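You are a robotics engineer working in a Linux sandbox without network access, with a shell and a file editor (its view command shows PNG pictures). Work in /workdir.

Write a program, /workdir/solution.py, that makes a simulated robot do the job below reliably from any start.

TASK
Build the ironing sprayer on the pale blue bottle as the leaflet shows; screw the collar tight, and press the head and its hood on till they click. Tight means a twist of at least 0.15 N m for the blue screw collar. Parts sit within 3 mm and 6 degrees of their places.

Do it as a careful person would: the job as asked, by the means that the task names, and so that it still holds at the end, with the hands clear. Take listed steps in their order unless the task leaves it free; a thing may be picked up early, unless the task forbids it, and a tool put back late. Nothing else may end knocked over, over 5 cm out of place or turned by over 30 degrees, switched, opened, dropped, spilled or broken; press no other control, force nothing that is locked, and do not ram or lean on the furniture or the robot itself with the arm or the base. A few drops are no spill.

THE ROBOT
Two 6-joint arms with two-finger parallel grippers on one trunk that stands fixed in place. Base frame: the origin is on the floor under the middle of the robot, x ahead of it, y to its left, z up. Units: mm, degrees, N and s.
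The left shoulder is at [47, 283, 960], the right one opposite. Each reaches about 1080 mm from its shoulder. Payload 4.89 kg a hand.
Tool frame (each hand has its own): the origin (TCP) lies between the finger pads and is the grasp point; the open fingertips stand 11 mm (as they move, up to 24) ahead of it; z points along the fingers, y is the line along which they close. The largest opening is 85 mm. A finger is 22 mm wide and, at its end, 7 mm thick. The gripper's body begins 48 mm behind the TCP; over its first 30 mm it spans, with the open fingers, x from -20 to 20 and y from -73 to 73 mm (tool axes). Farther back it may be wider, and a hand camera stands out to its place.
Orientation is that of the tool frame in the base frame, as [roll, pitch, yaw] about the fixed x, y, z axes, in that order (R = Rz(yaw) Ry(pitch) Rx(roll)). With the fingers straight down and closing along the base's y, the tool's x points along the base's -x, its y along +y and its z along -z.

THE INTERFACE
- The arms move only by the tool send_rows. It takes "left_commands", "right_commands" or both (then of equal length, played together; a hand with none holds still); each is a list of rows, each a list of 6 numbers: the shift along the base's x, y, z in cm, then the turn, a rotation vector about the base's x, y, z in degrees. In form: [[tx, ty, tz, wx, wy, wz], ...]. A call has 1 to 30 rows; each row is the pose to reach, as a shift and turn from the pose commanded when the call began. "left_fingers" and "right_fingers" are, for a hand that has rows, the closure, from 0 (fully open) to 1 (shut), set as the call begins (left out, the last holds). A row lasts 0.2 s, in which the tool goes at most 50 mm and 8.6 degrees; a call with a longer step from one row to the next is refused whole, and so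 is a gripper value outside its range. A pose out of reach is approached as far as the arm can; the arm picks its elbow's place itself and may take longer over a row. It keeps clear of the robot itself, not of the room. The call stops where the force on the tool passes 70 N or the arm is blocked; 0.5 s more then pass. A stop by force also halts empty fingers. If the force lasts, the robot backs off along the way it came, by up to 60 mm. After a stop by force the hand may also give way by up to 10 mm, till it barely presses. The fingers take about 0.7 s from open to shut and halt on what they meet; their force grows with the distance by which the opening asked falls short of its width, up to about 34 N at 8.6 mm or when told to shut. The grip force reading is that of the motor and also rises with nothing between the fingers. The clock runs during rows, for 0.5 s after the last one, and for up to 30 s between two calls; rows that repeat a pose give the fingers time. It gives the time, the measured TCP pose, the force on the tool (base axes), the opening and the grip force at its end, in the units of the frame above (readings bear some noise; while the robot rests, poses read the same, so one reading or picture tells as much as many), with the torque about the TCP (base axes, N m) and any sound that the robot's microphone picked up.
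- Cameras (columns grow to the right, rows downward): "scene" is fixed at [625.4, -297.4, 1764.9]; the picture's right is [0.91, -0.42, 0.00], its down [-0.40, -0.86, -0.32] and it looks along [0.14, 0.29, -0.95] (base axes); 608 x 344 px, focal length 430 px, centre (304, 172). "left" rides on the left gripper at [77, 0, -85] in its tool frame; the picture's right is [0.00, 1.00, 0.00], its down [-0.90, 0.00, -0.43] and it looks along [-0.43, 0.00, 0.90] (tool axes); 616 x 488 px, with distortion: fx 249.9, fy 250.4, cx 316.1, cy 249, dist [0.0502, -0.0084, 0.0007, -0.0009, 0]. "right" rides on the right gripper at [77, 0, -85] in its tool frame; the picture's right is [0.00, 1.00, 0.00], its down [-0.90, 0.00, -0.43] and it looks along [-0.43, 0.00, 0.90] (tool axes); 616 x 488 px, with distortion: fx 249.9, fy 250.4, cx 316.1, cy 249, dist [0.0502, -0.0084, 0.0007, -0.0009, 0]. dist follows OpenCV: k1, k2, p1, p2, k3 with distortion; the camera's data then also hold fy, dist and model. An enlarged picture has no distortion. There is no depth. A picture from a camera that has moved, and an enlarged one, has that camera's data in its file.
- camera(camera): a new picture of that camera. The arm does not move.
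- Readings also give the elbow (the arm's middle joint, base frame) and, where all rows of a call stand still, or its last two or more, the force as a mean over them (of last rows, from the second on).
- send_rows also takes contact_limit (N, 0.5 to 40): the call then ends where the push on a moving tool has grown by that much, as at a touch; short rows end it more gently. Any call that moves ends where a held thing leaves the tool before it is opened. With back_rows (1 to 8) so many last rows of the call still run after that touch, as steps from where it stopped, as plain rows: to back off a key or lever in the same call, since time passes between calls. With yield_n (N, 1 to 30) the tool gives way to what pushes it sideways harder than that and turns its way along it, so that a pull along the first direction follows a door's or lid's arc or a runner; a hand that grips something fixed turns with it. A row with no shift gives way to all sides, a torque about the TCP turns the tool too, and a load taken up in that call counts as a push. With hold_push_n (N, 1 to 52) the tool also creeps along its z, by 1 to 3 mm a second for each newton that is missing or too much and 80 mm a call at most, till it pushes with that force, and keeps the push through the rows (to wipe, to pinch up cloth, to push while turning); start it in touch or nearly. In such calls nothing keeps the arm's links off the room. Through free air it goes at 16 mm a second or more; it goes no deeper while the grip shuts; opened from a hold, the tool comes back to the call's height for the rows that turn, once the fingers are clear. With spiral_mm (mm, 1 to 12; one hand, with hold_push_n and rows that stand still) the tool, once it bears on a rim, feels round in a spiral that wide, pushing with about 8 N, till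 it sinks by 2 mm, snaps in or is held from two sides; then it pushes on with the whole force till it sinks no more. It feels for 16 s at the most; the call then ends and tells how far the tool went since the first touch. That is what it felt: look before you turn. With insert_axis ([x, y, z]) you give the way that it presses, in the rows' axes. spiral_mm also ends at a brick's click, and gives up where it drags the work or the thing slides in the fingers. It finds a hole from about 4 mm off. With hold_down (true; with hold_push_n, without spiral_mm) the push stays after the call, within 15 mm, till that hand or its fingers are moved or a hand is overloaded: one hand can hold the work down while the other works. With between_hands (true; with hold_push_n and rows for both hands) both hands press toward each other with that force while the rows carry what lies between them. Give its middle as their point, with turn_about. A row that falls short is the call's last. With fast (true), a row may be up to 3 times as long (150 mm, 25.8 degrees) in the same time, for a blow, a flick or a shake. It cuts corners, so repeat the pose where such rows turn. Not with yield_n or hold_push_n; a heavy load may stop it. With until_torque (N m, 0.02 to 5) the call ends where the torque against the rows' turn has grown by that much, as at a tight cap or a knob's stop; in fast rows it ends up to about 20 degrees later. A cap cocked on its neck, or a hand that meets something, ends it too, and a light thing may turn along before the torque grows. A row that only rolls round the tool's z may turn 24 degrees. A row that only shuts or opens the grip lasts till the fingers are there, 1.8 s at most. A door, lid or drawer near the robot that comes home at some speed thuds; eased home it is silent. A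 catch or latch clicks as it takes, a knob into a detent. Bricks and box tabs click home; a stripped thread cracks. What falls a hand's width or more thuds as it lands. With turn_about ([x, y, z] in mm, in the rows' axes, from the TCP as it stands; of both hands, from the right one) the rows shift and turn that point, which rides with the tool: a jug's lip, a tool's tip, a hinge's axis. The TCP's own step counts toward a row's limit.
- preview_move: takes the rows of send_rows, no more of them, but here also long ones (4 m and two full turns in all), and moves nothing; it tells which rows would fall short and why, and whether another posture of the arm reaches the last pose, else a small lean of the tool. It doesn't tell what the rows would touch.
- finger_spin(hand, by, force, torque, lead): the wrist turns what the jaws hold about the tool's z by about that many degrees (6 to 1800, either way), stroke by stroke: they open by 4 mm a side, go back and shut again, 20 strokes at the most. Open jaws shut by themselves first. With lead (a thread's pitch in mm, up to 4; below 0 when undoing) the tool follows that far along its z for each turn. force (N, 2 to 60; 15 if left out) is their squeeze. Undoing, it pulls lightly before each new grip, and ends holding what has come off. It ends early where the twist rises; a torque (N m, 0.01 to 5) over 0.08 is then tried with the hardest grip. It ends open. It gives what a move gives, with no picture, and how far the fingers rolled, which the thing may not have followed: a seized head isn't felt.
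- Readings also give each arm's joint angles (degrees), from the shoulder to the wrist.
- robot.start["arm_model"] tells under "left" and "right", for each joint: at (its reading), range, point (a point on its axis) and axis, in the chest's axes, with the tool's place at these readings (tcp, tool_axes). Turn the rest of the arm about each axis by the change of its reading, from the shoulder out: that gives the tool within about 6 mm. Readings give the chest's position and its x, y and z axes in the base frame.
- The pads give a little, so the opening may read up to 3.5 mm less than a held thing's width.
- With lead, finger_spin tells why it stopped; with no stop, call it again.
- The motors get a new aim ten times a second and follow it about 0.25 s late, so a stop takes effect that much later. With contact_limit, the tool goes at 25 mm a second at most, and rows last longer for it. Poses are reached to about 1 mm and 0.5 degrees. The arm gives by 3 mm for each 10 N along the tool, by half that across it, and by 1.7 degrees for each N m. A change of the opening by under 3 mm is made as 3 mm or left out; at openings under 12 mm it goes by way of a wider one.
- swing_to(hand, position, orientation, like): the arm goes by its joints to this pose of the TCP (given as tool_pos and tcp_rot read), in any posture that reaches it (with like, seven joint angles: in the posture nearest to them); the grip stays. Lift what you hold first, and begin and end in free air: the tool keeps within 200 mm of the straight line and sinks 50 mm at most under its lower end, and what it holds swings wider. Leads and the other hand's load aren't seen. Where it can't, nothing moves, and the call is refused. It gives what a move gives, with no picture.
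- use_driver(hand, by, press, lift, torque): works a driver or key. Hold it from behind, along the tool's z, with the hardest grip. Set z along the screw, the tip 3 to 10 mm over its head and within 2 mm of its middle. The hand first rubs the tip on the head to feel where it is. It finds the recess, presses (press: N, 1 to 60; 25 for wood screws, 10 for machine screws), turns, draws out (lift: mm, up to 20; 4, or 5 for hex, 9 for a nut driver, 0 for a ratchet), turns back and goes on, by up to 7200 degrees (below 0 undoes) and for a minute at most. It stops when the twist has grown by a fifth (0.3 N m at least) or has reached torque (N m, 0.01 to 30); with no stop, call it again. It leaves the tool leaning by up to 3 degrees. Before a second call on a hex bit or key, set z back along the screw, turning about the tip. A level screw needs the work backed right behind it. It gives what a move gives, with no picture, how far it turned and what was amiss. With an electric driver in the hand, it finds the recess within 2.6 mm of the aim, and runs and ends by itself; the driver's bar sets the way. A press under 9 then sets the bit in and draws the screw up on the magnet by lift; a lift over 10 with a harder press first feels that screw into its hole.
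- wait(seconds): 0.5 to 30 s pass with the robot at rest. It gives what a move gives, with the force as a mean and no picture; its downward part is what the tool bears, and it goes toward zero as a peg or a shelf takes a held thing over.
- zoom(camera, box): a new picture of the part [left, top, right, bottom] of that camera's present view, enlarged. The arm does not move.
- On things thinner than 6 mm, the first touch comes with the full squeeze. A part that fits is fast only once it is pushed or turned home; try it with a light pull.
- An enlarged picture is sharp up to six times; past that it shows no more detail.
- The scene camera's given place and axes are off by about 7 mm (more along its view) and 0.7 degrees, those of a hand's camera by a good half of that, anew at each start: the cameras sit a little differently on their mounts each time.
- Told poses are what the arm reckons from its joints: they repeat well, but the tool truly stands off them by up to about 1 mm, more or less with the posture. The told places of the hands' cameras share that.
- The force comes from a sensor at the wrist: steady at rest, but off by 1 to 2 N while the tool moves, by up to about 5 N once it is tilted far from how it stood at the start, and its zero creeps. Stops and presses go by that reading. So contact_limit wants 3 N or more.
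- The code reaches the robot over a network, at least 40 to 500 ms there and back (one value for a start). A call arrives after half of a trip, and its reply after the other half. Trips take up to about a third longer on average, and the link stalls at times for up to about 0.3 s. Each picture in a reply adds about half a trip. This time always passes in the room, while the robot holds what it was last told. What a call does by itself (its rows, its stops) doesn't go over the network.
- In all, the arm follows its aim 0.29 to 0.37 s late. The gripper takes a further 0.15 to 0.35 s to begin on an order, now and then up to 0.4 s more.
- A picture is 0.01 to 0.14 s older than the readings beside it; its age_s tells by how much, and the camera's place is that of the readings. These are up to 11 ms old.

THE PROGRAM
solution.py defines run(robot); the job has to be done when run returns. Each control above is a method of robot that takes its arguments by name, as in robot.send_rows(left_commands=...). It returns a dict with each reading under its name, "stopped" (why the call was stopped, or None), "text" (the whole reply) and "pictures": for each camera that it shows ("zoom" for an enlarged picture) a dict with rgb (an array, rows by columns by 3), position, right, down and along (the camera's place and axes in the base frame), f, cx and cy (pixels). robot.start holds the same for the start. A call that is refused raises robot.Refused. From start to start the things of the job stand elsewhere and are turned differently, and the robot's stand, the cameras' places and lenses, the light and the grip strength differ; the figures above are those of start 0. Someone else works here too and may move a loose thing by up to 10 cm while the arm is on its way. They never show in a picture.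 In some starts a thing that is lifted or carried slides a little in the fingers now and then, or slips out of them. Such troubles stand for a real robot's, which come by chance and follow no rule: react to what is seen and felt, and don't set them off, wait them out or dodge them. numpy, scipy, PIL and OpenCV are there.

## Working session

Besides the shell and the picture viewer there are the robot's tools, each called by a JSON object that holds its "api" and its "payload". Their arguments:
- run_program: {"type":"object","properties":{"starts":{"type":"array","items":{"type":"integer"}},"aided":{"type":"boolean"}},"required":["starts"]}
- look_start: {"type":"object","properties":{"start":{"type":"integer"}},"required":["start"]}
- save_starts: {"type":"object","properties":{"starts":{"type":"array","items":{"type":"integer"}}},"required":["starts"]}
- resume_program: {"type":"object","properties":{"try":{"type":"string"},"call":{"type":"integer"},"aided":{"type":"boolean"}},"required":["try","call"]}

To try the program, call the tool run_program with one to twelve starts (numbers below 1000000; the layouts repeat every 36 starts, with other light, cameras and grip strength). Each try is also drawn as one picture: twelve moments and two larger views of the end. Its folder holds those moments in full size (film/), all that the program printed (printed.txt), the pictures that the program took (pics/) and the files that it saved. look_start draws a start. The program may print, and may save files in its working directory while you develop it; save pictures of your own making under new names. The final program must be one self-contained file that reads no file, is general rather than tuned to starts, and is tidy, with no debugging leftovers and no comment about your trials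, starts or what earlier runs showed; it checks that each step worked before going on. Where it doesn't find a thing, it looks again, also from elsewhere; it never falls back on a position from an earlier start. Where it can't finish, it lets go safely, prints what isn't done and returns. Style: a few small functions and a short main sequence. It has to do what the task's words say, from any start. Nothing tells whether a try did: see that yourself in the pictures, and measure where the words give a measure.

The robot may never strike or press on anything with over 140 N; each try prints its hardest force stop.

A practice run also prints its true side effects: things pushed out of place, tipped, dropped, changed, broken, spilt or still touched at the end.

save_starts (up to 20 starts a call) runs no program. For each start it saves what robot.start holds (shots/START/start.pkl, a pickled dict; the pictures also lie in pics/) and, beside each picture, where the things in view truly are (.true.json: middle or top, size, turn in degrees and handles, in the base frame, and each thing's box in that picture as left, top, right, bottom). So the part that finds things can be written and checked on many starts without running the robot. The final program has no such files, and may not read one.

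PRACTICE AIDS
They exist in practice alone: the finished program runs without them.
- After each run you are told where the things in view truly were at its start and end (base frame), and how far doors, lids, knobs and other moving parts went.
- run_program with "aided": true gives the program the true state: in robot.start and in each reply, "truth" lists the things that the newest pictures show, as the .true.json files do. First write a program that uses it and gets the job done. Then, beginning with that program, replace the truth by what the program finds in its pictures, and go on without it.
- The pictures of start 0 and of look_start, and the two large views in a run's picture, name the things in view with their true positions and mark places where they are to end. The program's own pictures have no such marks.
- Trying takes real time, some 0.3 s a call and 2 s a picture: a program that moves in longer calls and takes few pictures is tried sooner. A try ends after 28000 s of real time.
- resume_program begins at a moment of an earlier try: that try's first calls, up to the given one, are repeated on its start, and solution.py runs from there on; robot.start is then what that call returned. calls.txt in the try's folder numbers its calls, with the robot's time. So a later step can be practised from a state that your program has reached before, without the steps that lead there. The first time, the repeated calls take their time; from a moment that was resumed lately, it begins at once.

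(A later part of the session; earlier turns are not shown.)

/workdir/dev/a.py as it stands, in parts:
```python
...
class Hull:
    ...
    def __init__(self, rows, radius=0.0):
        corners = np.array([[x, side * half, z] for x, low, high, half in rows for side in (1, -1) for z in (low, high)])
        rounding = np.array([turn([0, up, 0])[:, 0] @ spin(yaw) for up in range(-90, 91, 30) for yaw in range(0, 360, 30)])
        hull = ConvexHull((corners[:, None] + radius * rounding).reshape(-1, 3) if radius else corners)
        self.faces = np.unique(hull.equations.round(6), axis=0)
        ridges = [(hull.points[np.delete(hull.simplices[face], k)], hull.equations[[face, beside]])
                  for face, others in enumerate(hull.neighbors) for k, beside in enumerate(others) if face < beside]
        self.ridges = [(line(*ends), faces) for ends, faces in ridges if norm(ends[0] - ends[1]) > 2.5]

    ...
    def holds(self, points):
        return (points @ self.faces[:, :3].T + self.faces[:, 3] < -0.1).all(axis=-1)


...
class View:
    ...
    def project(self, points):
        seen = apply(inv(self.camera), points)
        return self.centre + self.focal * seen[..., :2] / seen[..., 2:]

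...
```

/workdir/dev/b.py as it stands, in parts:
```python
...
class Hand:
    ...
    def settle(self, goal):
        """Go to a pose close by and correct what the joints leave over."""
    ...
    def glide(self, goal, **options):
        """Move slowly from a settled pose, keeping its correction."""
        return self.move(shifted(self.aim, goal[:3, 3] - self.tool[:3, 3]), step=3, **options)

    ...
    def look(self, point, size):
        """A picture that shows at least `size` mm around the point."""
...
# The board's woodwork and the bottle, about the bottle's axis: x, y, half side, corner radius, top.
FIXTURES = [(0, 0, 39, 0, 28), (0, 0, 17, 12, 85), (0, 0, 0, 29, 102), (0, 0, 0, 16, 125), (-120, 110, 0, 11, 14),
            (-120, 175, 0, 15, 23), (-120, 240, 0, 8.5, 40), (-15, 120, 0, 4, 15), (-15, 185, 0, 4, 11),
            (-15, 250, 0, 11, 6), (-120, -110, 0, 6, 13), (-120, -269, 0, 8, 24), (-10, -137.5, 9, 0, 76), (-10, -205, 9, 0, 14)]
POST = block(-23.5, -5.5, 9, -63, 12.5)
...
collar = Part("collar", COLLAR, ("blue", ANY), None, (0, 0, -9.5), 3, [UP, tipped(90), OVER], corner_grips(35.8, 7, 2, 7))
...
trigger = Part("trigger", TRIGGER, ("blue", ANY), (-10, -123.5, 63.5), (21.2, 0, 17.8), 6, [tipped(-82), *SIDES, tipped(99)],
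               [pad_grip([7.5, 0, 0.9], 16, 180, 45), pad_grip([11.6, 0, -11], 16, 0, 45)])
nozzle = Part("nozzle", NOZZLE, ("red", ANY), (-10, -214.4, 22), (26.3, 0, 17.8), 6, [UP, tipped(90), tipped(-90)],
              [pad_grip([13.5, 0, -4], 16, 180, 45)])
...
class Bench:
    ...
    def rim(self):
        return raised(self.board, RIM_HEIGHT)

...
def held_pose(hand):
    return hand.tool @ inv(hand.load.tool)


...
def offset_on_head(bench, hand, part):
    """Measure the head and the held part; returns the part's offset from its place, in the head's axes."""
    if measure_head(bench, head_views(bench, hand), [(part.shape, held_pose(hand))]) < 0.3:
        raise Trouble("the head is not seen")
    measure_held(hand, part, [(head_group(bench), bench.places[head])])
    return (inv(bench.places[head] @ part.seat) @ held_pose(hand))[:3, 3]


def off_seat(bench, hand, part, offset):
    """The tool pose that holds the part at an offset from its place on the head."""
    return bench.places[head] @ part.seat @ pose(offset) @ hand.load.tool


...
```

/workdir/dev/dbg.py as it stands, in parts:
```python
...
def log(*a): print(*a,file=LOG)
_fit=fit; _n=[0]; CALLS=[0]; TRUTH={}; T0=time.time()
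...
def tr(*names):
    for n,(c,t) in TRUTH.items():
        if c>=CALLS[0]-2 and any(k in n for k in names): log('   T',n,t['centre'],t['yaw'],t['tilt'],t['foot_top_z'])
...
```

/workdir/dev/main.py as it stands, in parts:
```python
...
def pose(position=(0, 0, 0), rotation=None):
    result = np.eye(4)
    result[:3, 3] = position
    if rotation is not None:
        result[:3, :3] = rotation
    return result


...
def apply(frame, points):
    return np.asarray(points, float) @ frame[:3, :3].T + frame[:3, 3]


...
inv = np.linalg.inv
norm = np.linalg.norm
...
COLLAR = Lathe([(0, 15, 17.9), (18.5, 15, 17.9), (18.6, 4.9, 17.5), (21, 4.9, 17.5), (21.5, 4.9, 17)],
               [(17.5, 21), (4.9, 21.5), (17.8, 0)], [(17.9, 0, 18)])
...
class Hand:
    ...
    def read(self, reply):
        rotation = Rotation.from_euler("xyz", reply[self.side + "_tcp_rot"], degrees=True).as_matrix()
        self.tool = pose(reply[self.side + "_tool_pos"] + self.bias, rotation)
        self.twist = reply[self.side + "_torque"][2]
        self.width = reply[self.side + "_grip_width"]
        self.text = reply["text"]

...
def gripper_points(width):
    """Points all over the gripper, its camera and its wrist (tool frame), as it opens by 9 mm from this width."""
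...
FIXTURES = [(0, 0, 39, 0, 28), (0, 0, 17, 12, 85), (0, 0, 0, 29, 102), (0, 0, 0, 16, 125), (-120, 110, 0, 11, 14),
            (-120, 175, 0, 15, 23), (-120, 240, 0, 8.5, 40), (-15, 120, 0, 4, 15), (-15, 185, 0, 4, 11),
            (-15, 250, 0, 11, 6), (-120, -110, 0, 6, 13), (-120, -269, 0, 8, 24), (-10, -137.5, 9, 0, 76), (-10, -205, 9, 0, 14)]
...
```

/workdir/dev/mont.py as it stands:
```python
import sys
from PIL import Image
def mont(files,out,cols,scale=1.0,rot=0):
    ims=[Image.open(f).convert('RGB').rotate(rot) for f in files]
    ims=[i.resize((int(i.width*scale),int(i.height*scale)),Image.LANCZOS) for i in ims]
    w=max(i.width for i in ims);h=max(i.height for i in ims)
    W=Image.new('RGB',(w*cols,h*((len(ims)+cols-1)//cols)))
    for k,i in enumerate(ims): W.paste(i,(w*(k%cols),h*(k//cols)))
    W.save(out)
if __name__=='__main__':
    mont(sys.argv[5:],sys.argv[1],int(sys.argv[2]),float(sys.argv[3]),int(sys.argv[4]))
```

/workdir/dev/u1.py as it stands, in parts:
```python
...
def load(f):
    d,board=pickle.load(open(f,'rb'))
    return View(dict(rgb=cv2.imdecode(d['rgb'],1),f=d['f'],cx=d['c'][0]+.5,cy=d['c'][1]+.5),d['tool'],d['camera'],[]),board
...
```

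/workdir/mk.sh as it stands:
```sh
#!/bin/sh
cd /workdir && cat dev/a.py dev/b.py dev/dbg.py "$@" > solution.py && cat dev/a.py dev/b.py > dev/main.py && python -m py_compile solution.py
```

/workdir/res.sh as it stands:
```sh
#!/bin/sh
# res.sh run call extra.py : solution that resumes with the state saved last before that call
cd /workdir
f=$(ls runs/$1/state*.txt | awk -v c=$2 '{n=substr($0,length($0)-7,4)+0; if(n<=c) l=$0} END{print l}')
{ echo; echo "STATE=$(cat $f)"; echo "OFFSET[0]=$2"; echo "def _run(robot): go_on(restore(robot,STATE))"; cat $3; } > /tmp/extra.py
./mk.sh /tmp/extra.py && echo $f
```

View /workdir/runs/031_start29/film.png

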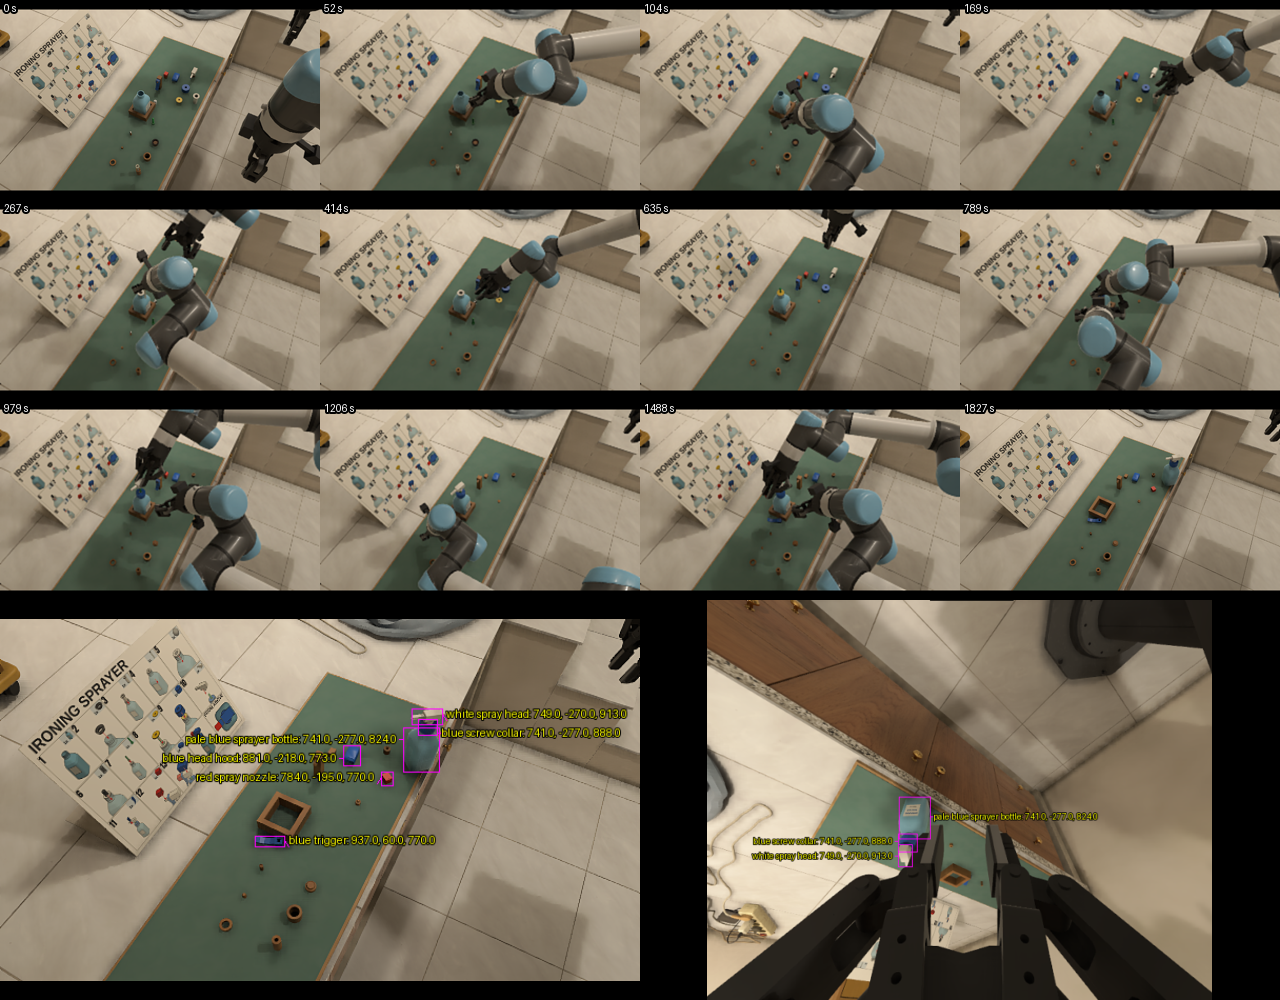

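```bash
cd /workdir; cat runs/031_start0/printed.txt; ls runs/031_start0/pics runs/031_start0/film; awk '$1>=464 && $1<=525 || ($1>=170 && $1<=177) || ($1>=395&&$1<=412)' runs/031_start29/trace.txt | cut -c1-200; grep -E "f0(48|50|52|57|59|61)" runs/031_start29/log.txt; cd runs/031_start29; python ../../dev/mont.py /tmp/m.jpg 1 0.9 0 f058*.jpg f060*.jpg f061*.jpg
```

```text
runs/031_start0/film:
00_0s.png
01_0s.png
02_0s.png
03_0s.png
04_0s.png
05_0s.png
06_0s.png
07_0s.png
08_0s.png
09_0s.png
10_0s.png
11_0s.png

runs/031_start0/pics:
000_left.json
000_left.png
000_right.json
000_right.png
000_scene.json
000_scene.png
171 open_to<take right n=2 [883.4, -69.0, 833.1] [179.7, -45.0, 42.2] F=[2.8, 2.7, 5.9] T=[-0.72, 0.74, -0.04] w=21.1 g=0.0
172 move<settle right n=2 [884.2, -67.3, 820.3] [179.7, -45.0, 42.2] F=[2.2, 2.7, 6.3] T=[-0.76, 0.69, -0.09] w=21.1 g=0.0
173 settle<take right n=2 [885.0, -68.9, 820.5] [-179.6, -45.2, 41.7] F=[2.9, 2.9, 5.9] T=[-0.75, 0.75, -0.06] w=21.1 g=0.1
174 move<glide right n=12 [884.6, -69.4, 798.0] [-179.6, -45.2, 41.7] F=[2.7, 1.7, 5.4] T=[-0.66, 0.78, 0.05] w=21.1 g=0.1
175 open_to<release right n=2 [884.6, -69.3, 798.2] [-179.7, -45.1, 41.7] F=[3.3, 2.2, 5.1] T=[-0.62, 0.72, 0.02] w=31.9 g=0.1
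176 move<release right n=4 [884.8, -69.1, 828.0] [-179.7, -45.1, 41.7] F=[3.1, 2.6, 5.6] T=[-0.68, 0.74, -0.04] w=31.9 g=0.1
177 move<travel right n=22 [624.3, -242.0, 1078.6] [179.6, -8.0, 151.8] F=[-0.4, 0.1, 0.0] T=[-0.03, -0.05, 0.01] w=31.9 g=0.0
396 open_to<screw_collar right n=2 [935.1, -1.3, 905.6] [179.7, 34.9, 160.7] F=[3.4, 1.5, 1.9] T=[-0.14, 0.58, -0.26] w=47.3 g=0.0
397 move<settle right n=14 [935.7, -1.1, 905.7] [-179.9, 34.9, -109.1] F=[2.3, 2.4, 4.3] T=[-0.67, 0.37, 0.09] w=47.3 g=0.1
398 settle<screw_collar right n=2 [934.6, -1.2, 906.2] [-179.9, 35.0, -109.2] F=[2.1, 2.6, 4.0] T=[-0.65, 0.34, 0.08] w=47.3 g=0.2
399 settle<screw_collar right n=2 [935.5, -0.8, 905.0] [-179.9, 35.0, -109.2] F=[2.1, 1.8, 3.5] T=[-0.52, 0.31, 0.09] w=47.3 g=0.0
400 open_to<screw_collar right n=2 [935.4, -0.8, 905.2] [-179.8, 35.0, -109.6] F=[2.7, 2.1, 4.1] T=[-0.59, 0.41, 0.13] w=35.2 g=27.7
401 move<screw_collar right n=13 [935.0, -1.1, 905.2] [179.8, 35.1, -122.2] F=[2.7, 2.4, 4.5] T=[-0.62, 0.51, 0.07] w=35.2 g=28.7
403 open_to<screw_collar right n=2 [935.1, -1.2, 905.2] [179.9, 35.1, -122.0] F=[3.5, 1.7, 4.5] T=[-0.54, 0.59, 0.13] w=47.3 g=0.1
404 move<settle right n=3 [935.1, -2.0, 905.4] [180.0, 35.0, -109.0] F=[2.4, 2.1, 3.9] T=[-0.59, 0.38, 0.12] w=47.3 g=0.1
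405 settle<screw_collar right n=2 [935.1, -1.8, 905.6] [180.0, 35.0, -109.0] F=[2.7, 2.2, 4.0] T=[-0.6, 0.42, 0.14] w=47.3 g=0.0
406 settle<screw_collar right n=2 [935.3, -0.7, 905.1] [180.0, 35.0, -109.5] F=[2.7, 2.1, 4.3] T=[-0.61, 0.42, 0.14] w=47.3 g=0.0
407 open_to<screw_collar right n=2 [935.4, -0.8, 905.2] [179.9, 35.0, -109.5] F=[2.8, 2.1, 4.3] T=[-0.61, 0.41, 0.14] w=35.6 g=27.8
408 screw_collar<g right n=21 [935.5, -1.0, 905.5] [-179.6, 35.2, -119.1] F=[3.1, 2.6, 5.1] T=[-0.6, 0.54, 0.14] w=34.8 g=26.6
409 move<screw_collar right n=6 [935.3, -0.8, 905.5] [-179.7, 35.2, -117.1] F=[2.9, 2.8, 5.4] T=[-0.64, 0.51, 0.08] w=34.8 g=26.8
410 open_to<release right n=2 [935.3, -0.8, 905.5] [-179.7, 35.2, -116.6] F=[2.8, 2.1, 4.3] T=[-0.58, 0.48, 0.09] w=46.0 g=0.0
411 move<release right n=5 [935.3, -0.5, 950.0] [-179.7, 35.1, -116.6] F=[2.5, 2.3, 3.5] T=[-0.57, 0.43, 0.05] w=46.0 g=0.1
465 move<bring_to_head right n=13 [947.6, 46.7, 956.0] [176.8, -45.0, 76.5] F=[3.0, 2.6, 5.0] T=[-0.8, 0.43, 0.18] w=16.1 g=29.1
470 move<settle right n=2 [946.8, 44.3, 956.0] [177.8, -44.5, 74.9] F=[3.0, 2.6, 4.8] T=[-0.78, 0.42, 0.18] w=16.1 g=28.9
471 settle<slide_on right n=2 [946.7, 44.2, 958.0] [177.7, -45.2, 74.9] F=[2.9, 2.5, 5.0] T=[-0.79, 0.43, 0.18] w=16.1 g=28.4
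472 move<glide right n=11 [939.7, 18.0, 958.1] [177.7, -45.2, 74.9] F=[3.0, 2.7, 5.0] T=[-0.81, 0.42, 0.17] w=16.1 g=29.4
477 open_to<release right n=2 [939.7, 18.1, 958.0] [177.7, -45.2, 74.9] F=[3.0, 2.7, 5.0] T=[-0.8, 0.42, 0.19] w=27.3 g=0.1
478 move<release right n=4 [939.5, 17.1, 993.2] [177.7, -45.2, 74.9] F=[3.1, 2.1, 4.9] T=[-0.74, 0.45, 0.22] w=27.3 g=0.1
481 move<travel left n=16 [460.0, 349.0, 1110.0] [-179.7, 15.4, 139.6] F=[1.0, -0.4, 0.8] T=[0.07, 0.16, 0.01] w=85.1 g=0.1
482 move<travel right n=20 [816.9, -187.5, 1061.2] [-179.9, 10.2, 179.8] F=[1.5, 0.9, 0.7] T=[-0.13, 0.22, -0.05] w=27.3 g=0.0
484 open_to<take right n=2 [817.0, -187.4, 1061.2] [-179.9, 10.2, 179.7] F=[1.4, 0.7, 0.5] T=[-0.11, 0.21, -0.04] w=38.1 g=0.1
485 move<travel right n=22 [925.3, -212.2, 845.9] [-179.5, -44.8, 89.5] F=[2.0, 1.8, 4.1] T=[-0.65, 0.17, 0.19] w=38.1 g=0.1
487 open_to<take right n=2 [925.3, -212.2, 846.0] [-179.5, -44.8, 89.5] F=[2.0, 1.5, 4.0] T=[-0.61, 0.16, 0.19] w=25.3 g=0.0
488 move<settle right n=2 [925.4, -212.4, 833.5] [-179.5, -44.8, 89.5] F=[1.4, 2.3, 4.3] T=[-0.71, 0.11, 0.12] w=25.3 g=0.0
489 settle<take right n=2 [924.6, -211.5, 834.4] [179.9, -45.0, 90.0] F=[2.1, 1.6, 4.4] T=[-0.66, 0.18, 0.21] w=25.3 g=0.1
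490 settle<take right n=2 [926.1, -212.0, 835.2] [179.9, -45.0, 90.0] F=[1.3, 1.5, 4.1] T=[-0.64, 0.09, 0.13] w=25.3 g=0.0
491 move<glide right n=12 [924.9, -211.7, 804.6] [179.9, -45.0, 90.0] F=[1.9, 1.8, 4.2] T=[-0.66, 0.15, 0.21] w=25.3 g=0.1
492 move<settle right n=2 [925.3, -212.3, 803.4] [179.9, -45.0, 90.0] F=[1.7, 1.4, 4.2] T=[-0.6, 0.14, 0.19] w=25.3 g=0.0
493 settle<take right n=2 [925.1, -211.4, 804.6] [-179.5, -44.8, 89.5] F=[1.6, 1.6, 3.6] T=[-0.56, 0.12, 0.18] w=25.3 g=0.1
494 settle<take right n=2 [925.0, -211.6, 805.6] [179.8, -45.0, 90.0] F=[2.1, 1.5, 3.9] T=[-0.61, 0.17, 0.22] w=25.3 g=0.1
495 open_to<take right n=2 [924.9, -211.6, 805.6] [179.9, -45.0, 90.5] F=[1.8, 1.5, 4.0] T=[-0.59, 0.12, 0.18] w=16.1 g=29.0
496 move<take right n=5 [925.3, -211.8, 850.4] [179.9, -45.0, 90.5] F=[1.9, 2.4, 4.2] T=[-0.72, 0.13, 0.18] w=16.1 g=29.0
497 move<travel right n=12 [923.3, -32.1, 985.1] [177.1, -44.6, 74.6] F=[2.9, 1.9, 5.6] T=[-0.78, 0.46, 0.17] w=16.1 g=28.6
498 open_to<watch left n=2 [459.9, 349.3, 1110.0] [-179.7, 15.4, 139.6] F=[0.4, -0.5, 1.1] T=[0.11, 0.1, 0.01] w=85.1 g=0.1
499 move<travel left n=16 [798.2, 57.1, 1010.8] [-180.0, 42.3, 154.9] F=[0.3, -1.0, 1.1] T=[0.1, 0.17, 0.08] w=85.1 g=0.1
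504 move<bring_to_head right n=10 [951.5, 51.5, 950.6] [178.5, -42.4, 73.5] F=[2.3, 2.5, 5.0] T=[-0.78, 0.39, 0.12] w=16.1 g=29.5
509 move<settle right n=2 [950.3, 48.5, 950.6] [178.5, -42.4, 73.9] F=[2.5, 2.0, 4.3] T=[-0.66, 0.38, 0.13] w=16.1 g=28.4
510 settle<slide_on right n=2 [950.6, 48.7, 952.6] [178.5, -42.4, 74.5] F=[2.5, 1.9, 4.6] T=[-0.69, 0.37, 0.16] w=16.1 g=29.1
511 move<glide right n=8 [945.3, 31.6, 952.8] [178.5, -42.5, 74.4] F=[3.2, 4.3, 6.4] T=[-0.71, 0.42, 0.16] w=16.1 g=28.9
516 open_to<release right n=2 [945.4, 31.3, 952.1] [178.5, -42.5, 74.4] F=[2.5, 3.1, 4.9] T=[-0.83, 0.37, 0.13] w=27.3 g=0.1
517 open_to<release left n=2 [798.2, 57.1, 1010.7] [-180.0, 42.2, 154.9] F=[0.2, -0.6, 1.2] T=[0.09, 0.18, 0.04] w=85.1 g=0.0
518 move<release left n=4 [798.5, 57.0, 1040.1] [-180.0, 42.2, 154.9] F=[0.6, -1.3, 0.5] T=[0.13, 0.12, 0.07] w=85.1 g=0.2
519 move<travel right n=17 [786.4, -192.8, 805.1] [-180.0, -44.9, 73.1] F=[2.4, 1.8, 5.2] T=[-0.75, 0.36, 0.17] w=27.3 g=0.2
520 move<glide right n=6 [786.1, -192.0, 791.5] [-180.0, -44.8, 73.1] F=[2.4, 2.5, 5.3] T=[-0.84, 0.37, 0.15] w=27.3 g=0.1
521 open_to<release right n=2 [786.1, -192.0, 791.5] [-180.0, -44.8, 73.1] F=[2.3, 2.5, 5.4] T=[-0.84, 0.36, 0.13] w=38.5 g=0.1
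522 move<release right n=5 [785.7, -192.6, 841.3] [-180.0, -44.8, 73.1] F=[2.3, 2.2, 4.0] T=[-0.67, 0.33, 0.14] w=38.5 g=0.0
523 move<travel left n=16 [459.6, 349.3, 1109.9] [-179.7, 15.3, 139.6] F=[0.7, -0.3, 0.4] T=[0.06, 0.14, 0.0] w=85.1 g=0.0
524 move<travel right n=22 [549.0, -308.4, 1086.1] [-179.9, -1.4, 179.9] F=[0.5, 1.7, -0.1] T=[-0.24, 0.06, -0.02] w=38.5 g=0.1
525 move<travel right n=8 [461.0, -351.1, 1108.2] [-180.0, 15.3, -140.3] F=[2.3, 1.8, 1.5] T=[-0.31, 0.34, -0.01] w=38.5 g=0.0
  f048_grp measure_held c464: d=[-0.48  0.24  0.76] r=[ 0.22  0.57 -0.18] s=0.82
  f050_grp measure_held c469: d=[ 0.28  0.03 -0.2 ] r=[-0.09  0.08 -0.34] s=0.82
  f052_grp measure_held c476: d=[-0.38 -0.02  0.28] r=[ 0.18  0.03 -0.37] s=0.87
  f057_grp measure_held c503: d=[-0.35 -0.4   0.22] r=[ 0.1   1.99 -0.08] s=0.74
  f059_grp measure_held c508: d=[ 0.14 -0.   -0.12] r=[-0.08  0.19  0.02] s=0.81
  f061_grp measure_held c515: d=[-0.54  0.26  0.66] r=[ 0.17 -2.4  -0.17] s=0.95
```

View /tmp/m.jpg

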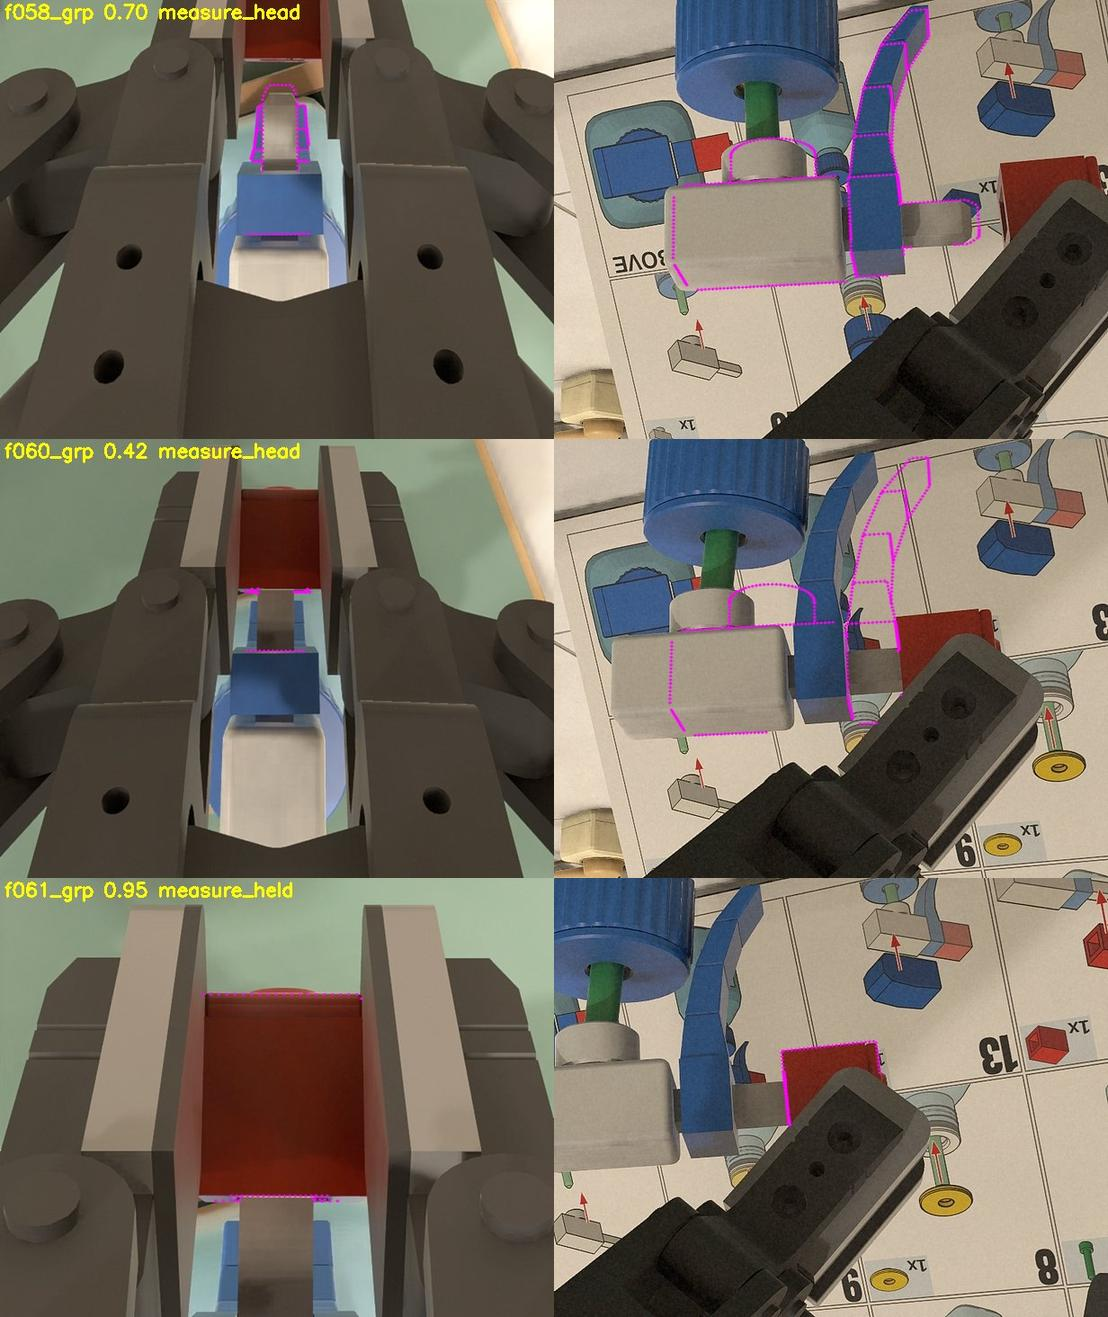

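```bash
cd /workdir; free -m; /usr/bin/time -v python -c "import sys; sys.path.insert(0,'dev'); import main; print([ (k,len(v.faces)) for k,v in vars(main).items() if isinstance(v,main.Hull)])" 2>&1 | egrep "Maximum res|Elapsed|HOOD"; python - <<'E'
import resource,sys,time
t=time.time(); sys.path.insert(0,'dev'); from main import *
print(resource.getrusage(resource.RUSAGE_SELF).ru_maxrss/1e3,'MB',time.time()-t)
np.set_printoptions(precision=1,suppress=True)
board=pose([934.47,-0.15,762.45])
for p in ([884.6,-69.4,798.0],[884.6,-69.4,790.0]):
    tool=pose(p,Rotation.from_euler('xyz',[-179.6,-45.2,41.7],degrees=True).as_matrix())
    P=apply(inv(board)@tool,gripper_points(12.6))
    for x,y,half,r,top in FIXTURES:
        dh=np.maximum(norm(np.maximum(abs(P[:,:2]-[x,y])-half,0),axis=1)-r,0); dv=np.maximum(P[:,2]-top,0); d=np.hypot(dh,dv); k=d.argmin()
        if d[k]<15: print((x,y,half,r,top),d[k].round(1),P[k],gripper_points(12.6)[k])
    print()
E
awk '$1>=186 && $1<=189 || $1>=199&&$1<=205' runs/031_start29/trace.txt | cut -c1-200
```

```text
               total        used        free      shared  buff/cache   available
Mem:            3984         310        3703          13         189        3674
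Swap:              0           0           0
2366.148 MB 4.940224885940552
(0, 0, 39, 0, 28) 3.2 [-41.5 -41.   26.2] [ 11.  -15.3  24.5]
(-10, -137.5, 9, 0, 76) 8.2 [ -26.6 -135.5   79. ] [ 12.   64.6 -50. ]

(0, 0, 39, 0, 28) 3.2 [-41.5 -41.   18.2] [ 11.  -15.3  24.5]
(-10, -137.5, 9, 0, 76) 3.5 [ -22.4 -131.7   76.7] [ 20.   64.6 -50. ]

186 move<settle right n=2 [885.0, -68.7, 820.3] [179.6, -44.9, 42.2] F=[2.7, 2.5, 5.5] T=[-0.67, 0.69, -0.05] w=21.1 g=0.0
187 settle<take right n=2 [885.0, -68.8, 820.3] [179.6, -44.9, 42.2] F=[2.5, 2.4, 5.4] T=[-0.66, 0.68, -0.05] w=21.1 g=0.0
188 move<glide right n=12 [884.8, -69.2, 798.0] [179.6, -44.9, 42.2] F=[2.9, 2.5, 5.2] T=[-0.66, 0.71, -0.05] w=21.1 g=0.0
189 open_to<release right n=2 [884.8, -69.5, 798.1] [-179.7, -45.0, 41.7] F=[3.0, 2.4, 5.3] T=[-0.68, 0.73, -0.02] w=31.9 g=0.2
199 open_to<take right n=2 [884.0, -69.9, 832.4] [-179.5, -45.0, 41.7] F=[2.9, 2.5, 5.8] T=[-0.7, 0.73, -0.03] w=21.1 g=0.1
200 move<settle right n=2 [884.4, -68.7, 820.4] [-179.5, -45.0, 41.7] F=[2.7, 2.8, 6.4] T=[-0.75, 0.75, -0.06] w=21.1 g=0.1
201 settle<take right n=2 [885.4, -68.1, 820.3] [-179.5, -44.9, 41.7] F=[3.4, 2.5, 6.0] T=[-0.71, 0.8, 0.02] w=21.1 g=0.0
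202 settle<take right n=2 [884.8, -69.4, 820.5] [179.8, -44.8, 42.2] F=[2.8, 2.5, 5.6] T=[-0.67, 0.72, -0.04] w=21.1 g=0.0
203 move<glide right n=12 [884.6, -69.1, 790.2] [179.8, -44.8, 42.2] F=[3.1, 2.2, 5.5] T=[-0.64, 0.75, -0.01] w=21.1 g=0.1
204 move<settle right n=2 [885.0, -69.1, 790.2] [-179.4, -44.9, 41.7] F=[0.9, 1.0, 5.4] T=[-0.73, 0.75, -0.01] w=21.1 g=0.4
205 open_to<take right n=2 [884.8, -68.6, 790.6] [-179.3, -44.9, 41.4] F=[2.6, 2.2, 6.7] T=[-0.72, 0.78, -0.03] w=12.8 g=10.1
```

```bash
cd /workdir/runs/031_start29; python ../../dev/mont.py /tmp/m2.jpg 2 1 0 f017*.jpg survey07.jpg
```

```text
(no output)
```

View /tmp/m2.jpg

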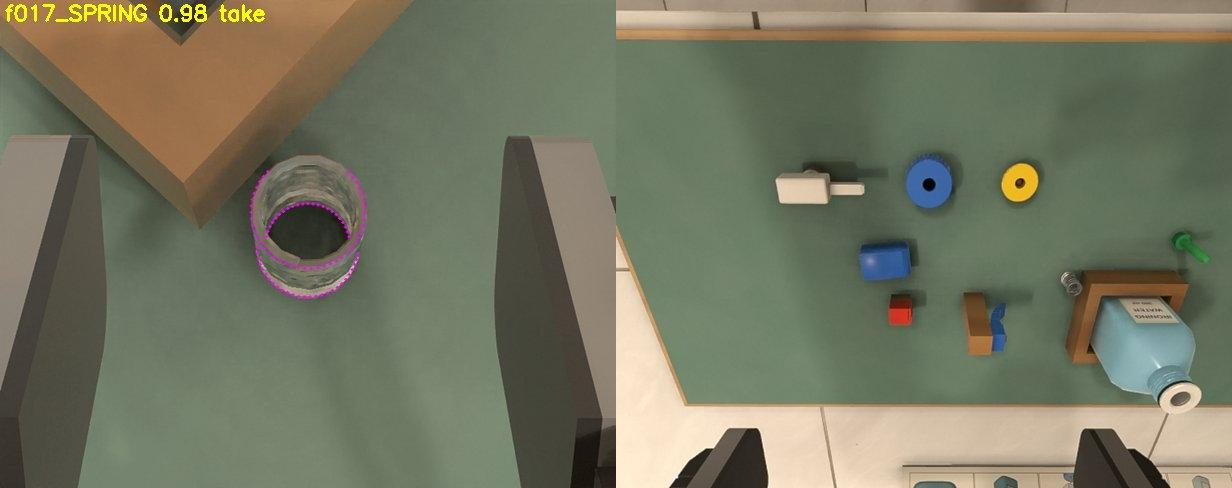

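```bash
cd /workdir; python - <<'E'
import re
s=open('dev/a.py').read()
s=s.replace("""        self.faces = np.unique(hull.equations.round(6), axis=0)
""","""        self.faces, self.low, self.high = np.unique(hull.equations.round(6), axis=0), hull.min_bound, hull.max_bound
""")
s=s.replace("""        return (points @ self.faces[:, :3].T + self.faces[:, 3] < -0.1).all(axis=-1)
""","""        inside = ((points > self.low) & (points < self.high)).all(axis=-1)
        near = points[inside]
        inside[inside] = np.all([near @ face[:3] + face[3] < -0.1 for face in self.faces], axis=0)
        return inside
""")
open('dev/a.py','w').write(s)
E
./mk.sh; ls runs/031_start29/pics | sed -n 30,60p | tr '\n' ' '; python - <<'E'
import resource,sys,time,glob,json
t=time.time(); sys.path.insert(0,'dev'); from main import *
print(resource.getrusage(resource.RUSAGE_SELF).ru_maxrss/1e3,'MB',time.time()-t)
np.set_printoptions(precision=1,suppress=True)
import pickle
from u1 import load
v,board=load('runs/031_start29/survey07.pkl')
im=cv2.resize(v.rgb,None,fx=4,fy=4,interpolation=cv2.INTER_CUBIC)
for h,c in ((39,(255,0,255)),(42,(0,255,255))):
  for z in (0,28):
    P=v.project(apply(board,[[h,h,z],[h,-h,z],[-h,-h,z],[-h,h,z]]))
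    cv2.polylines(im,[np.rint((P+.5)*4).astype('i4')],True,c,1)
from PIL import Image
Image.fromarray(im[1000:1700,1700:2464]).save('/tmp/m.jpg')
E
```

```text
035_zoom.png 038_zoom.json 038_zoom.png 041_zoom.json 041_zoom.png 047_zoom.json 047_zoom.png 051_zoom.json 051_zoom.png 055_zoom.json 055_zoom.png 061_zoom.json 061_zoom.png 075_zoom.json 075_zoom.png 077_zoom.json 077_zoom.png 078_zoom.json 078_zoom.png 085_zoom.json 085_zoom.png 086_zoom.json 086_zoom.png 091_zoom.json 091_zoom.png 096_zoom.json 096_zoom.png 113_zoom.json 113_zoom.png 114_zoom.json 114_zoom.png 193.296 MB 1.5446689128875732
```

View /tmp/m.jpg

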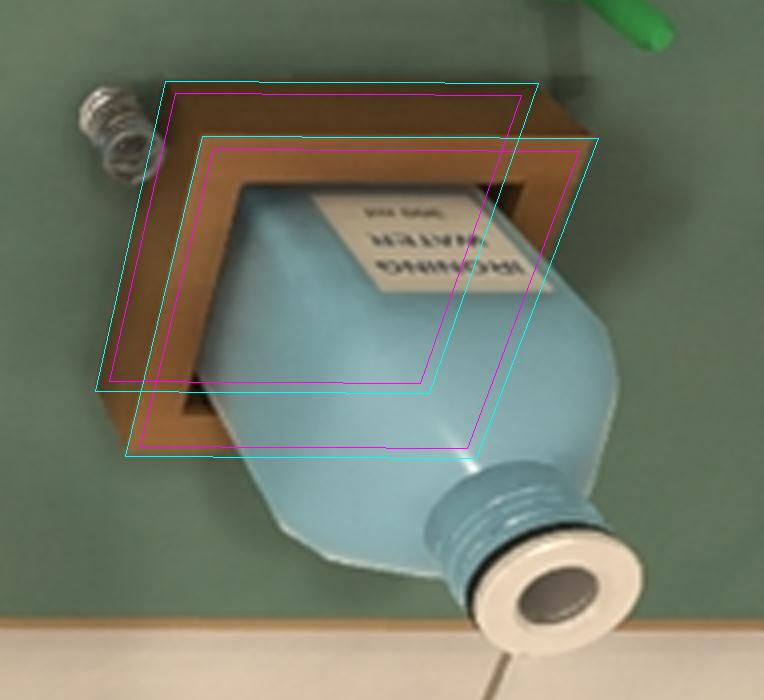

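```bash
cd /workdir; sed -i 's/FIXTURES = \[(0, 0, 39, 0, 28)/FIXTURES = [(0, 0, 42, 0, 28)/' dev/b.py; ./mk.sh; python - <<'E'
import sys; sys.path.insert(0,'dev'); from main import *
from u1 import load
from PIL import Image
tiles=[]
for f,sel in (('survey17',lambda y:y>50),('survey16',lambda y:y<-50)):
  v,board=load(f'runs/031_start29/{f}.pkl')
  im=cv2.resize(v.rgb,None,fx=5,fy=5,interpolation=cv2.INTER_CUBIC)
  for x,y,half,r,top in FIXTURES:
    if not sel(y): continue
    a=np.linspace(0,2*np.pi,40)
    P2=np.c_[np.sign(np.cos(a))*half+r*np.cos(a)+x,np.sign(np.sin(a))*half+r*np.sin(a)+y]
    for z in (0,top):
        P=v.project(apply(board,np.c_[P2,z+0*a])); cv2.polylines(im,[np.rint((P+.5)*5).astype('i4')],True,(255,0,255),1)
    c=((v.project(apply(board,[x,y,top/2]))+.5)*5).astype(int)
    t=np.pad(im,((200,200),(200,200),(0,0)))[c[1]+50:c[1]+350,c[0]+70:c[0]+330]; tiles.append(t)
while len(tiles)%5: tiles.append(0*tiles[0])
Image.fromarray(np.vstack([np.hstack(tiles[i:i+5]) for i in range(0,len(tiles),5)])).save('/tmp/m.jpg')
E
```

```text
(no output)
```

View /tmp/m.jpg

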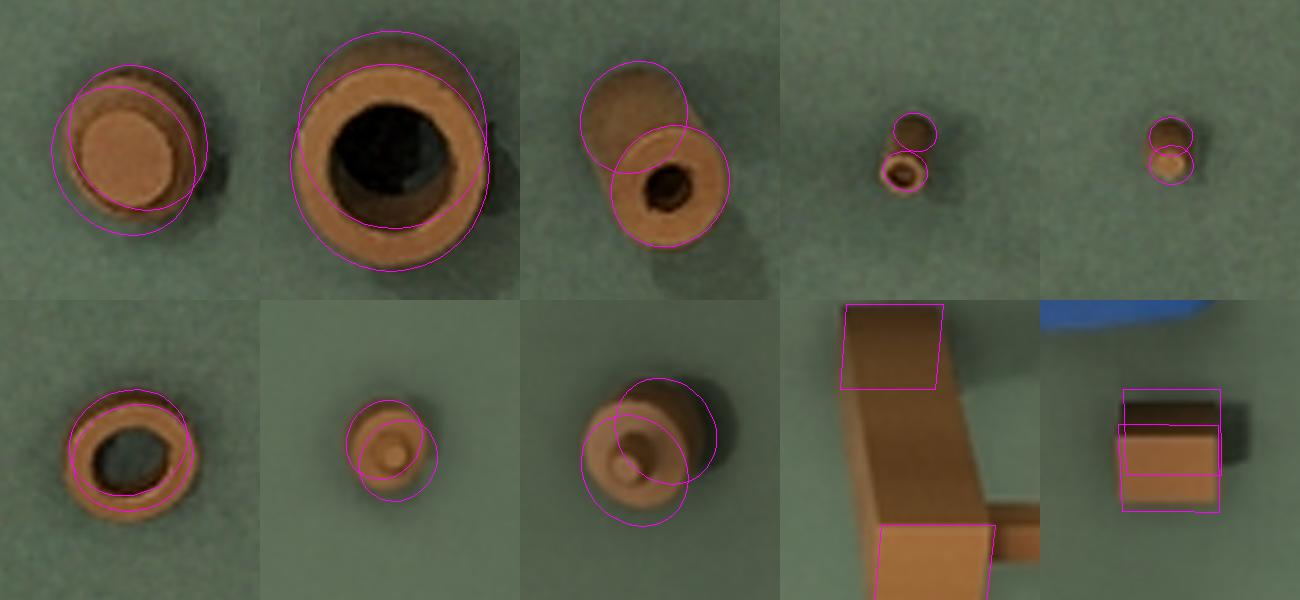

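```bash
cd /workdir; sed -i 's/(-15, 250, 0, 11, 6)/(-15, 250, 0, 12.5, 7)/' dev/b.py; cat > dev/n1.py <<'E'
def go_on(b):
    h=b.right; h.load=nozzle.grips[0]; part=nozzle
    trigger.seat=trigger.seat@pose([1.8,0,0])
    def bottle():
        p,s=_fit(COLLAR,[b.left.look(apply(b.rim,[0,0,5]),40)],b.rim@collar.seat,[3,3,0,1,1,0],12)
        return (inv(b.places[head])[:3,:3]@(p-b.rim@collar.seat)[:3,3])[:2],round(s,2)
    for _ in range(2): offset_on_head(b,h,part)
    gap=44.5-part.low[0]-part.seat[0,3]
    for dy,dz in ((0,1.5),(0,0.7),(0,0),(0,2.2),(0,-0.7),(1,1.2),(-1,1.2),(0,3)):
        h.settle(off_seat(b,h,part,[gap,dy,dz]))
        o=offset_on_head(b,h,part); b0=bottle()
        for x in (11,6):
            h.glide(off_seat(b,h,part,[x,dy,dz]),contact_limit=5)
            log('TRY',dy,dz,'seen',o,'x',x,'rel',(inv(b.places[head]@part.seat)@held_pose(h))[:3,3],'bottle',b0,bottle())
        h.glide(off_seat(b,h,part,[gap+3,dy,dz]))
        offset_on_head(b,h,part); tr('trigger','spray head')
E
./res.sh 031_start29 508 dev/n1.py; grep -n "^ *50[6-9]" runs/031_start29/calls.txt | cut -c1-150
```

```text
runs/031_start29/state0480.txt
506:506 1117.9 s zoom
507:507 1119.2 s zoom
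508:508 1119.8 s zoom
509:509 1121.7 s send_rows
```

{"api": "resume_program", "payload": {"try": "runs/031_start29", "call": 508, "aided": true}}

```text
start 29: the program ran to its end; ended at 1274 s after 139 calls; force stops 0; side effects: sp nozzle is still touched; picture: runs/032_start29/film.png
truly, at the start (base frame, mm): black neck seal middle [815.0, 110.0, 774.0], turned -90.0 degrees; white pump barrel middle [752.0, -138.0, 788.0], turned 77.0 degrees; long dip tube middle [815.0, 240.0, 802.0], turned -90.0 degrees; steel return spring middle [901.0, -53.0, 774.0], turned -150.0 degrees; green pump piston middle [864.0, 36.0, 785.0], turned 79.0 degrees; yellow guide bush middle [815.0, -110.0, 774.0], turned -90.0 degrees; blue trigger middle [925.0, -119.0, 806.0], turned -90.0 degrees; red spray nozzle middle [925.0, -205.0, 784.0], turned -90.0 degrees; blue screw collar middle [815.0, -180.0, 773.0], turned -90.0 degrees; white spray head middle [815.0, -259.0, 789.0], turned -90.0 degrees; blue head hood middle [881.0, -218.0, 773.0], turned 96.0 degrees
truly, at the end (base frame, mm): black neck seal middle [935.0, 0.0, 885.0], turned -99.0 degrees; white pump barrel middle [935.0, 0.0, 867.0], turned 81.0 degrees; long dip tube middle [934.0, 0.0, 813.0], turned -99.0 degrees; green pump piston middle [935.0, 1.0, 900.0], turned 78.0 degrees; yellow guide bush middle [935.0, 0.0, 892.0], turned -88.0 degrees; blue trigger middle [944.0, 29.0, 910.0], turned -107.0 degrees; red spray nozzle middle [924.0, 52.0, 933.0], turned -104.0 degrees; blue screw collar middle [935.0, 0.0, 888.0], turned -44.0 degrees; white spray head middle [939.0, 12.0, 926.0], turned -108.0 degrees; blue head hood middle [881.0, -218.0, 773.0],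 turned 96.0 degrees; pale blue sprayer bottle middle [935.0, 0.0, 824.0], turned -90.0 degrees; sprayer work board middle [890.0, 0.0, 794.0], turned -90.0 degrees; sprayer leaflet middle [1260.0, 0.0, 883.0], turned -90.0 degrees
truly, parts that move: top left built-in cupboard drawer slides from 0 (shut) to 353 (open) mm: 0 at the start, 0 to 0 on the way, 0 at the end; left built-in cupboard door turns from 0 (shut) to 108 (open) degrees: 0 at the start, 0 to 0 on the way, 0 at the end
```

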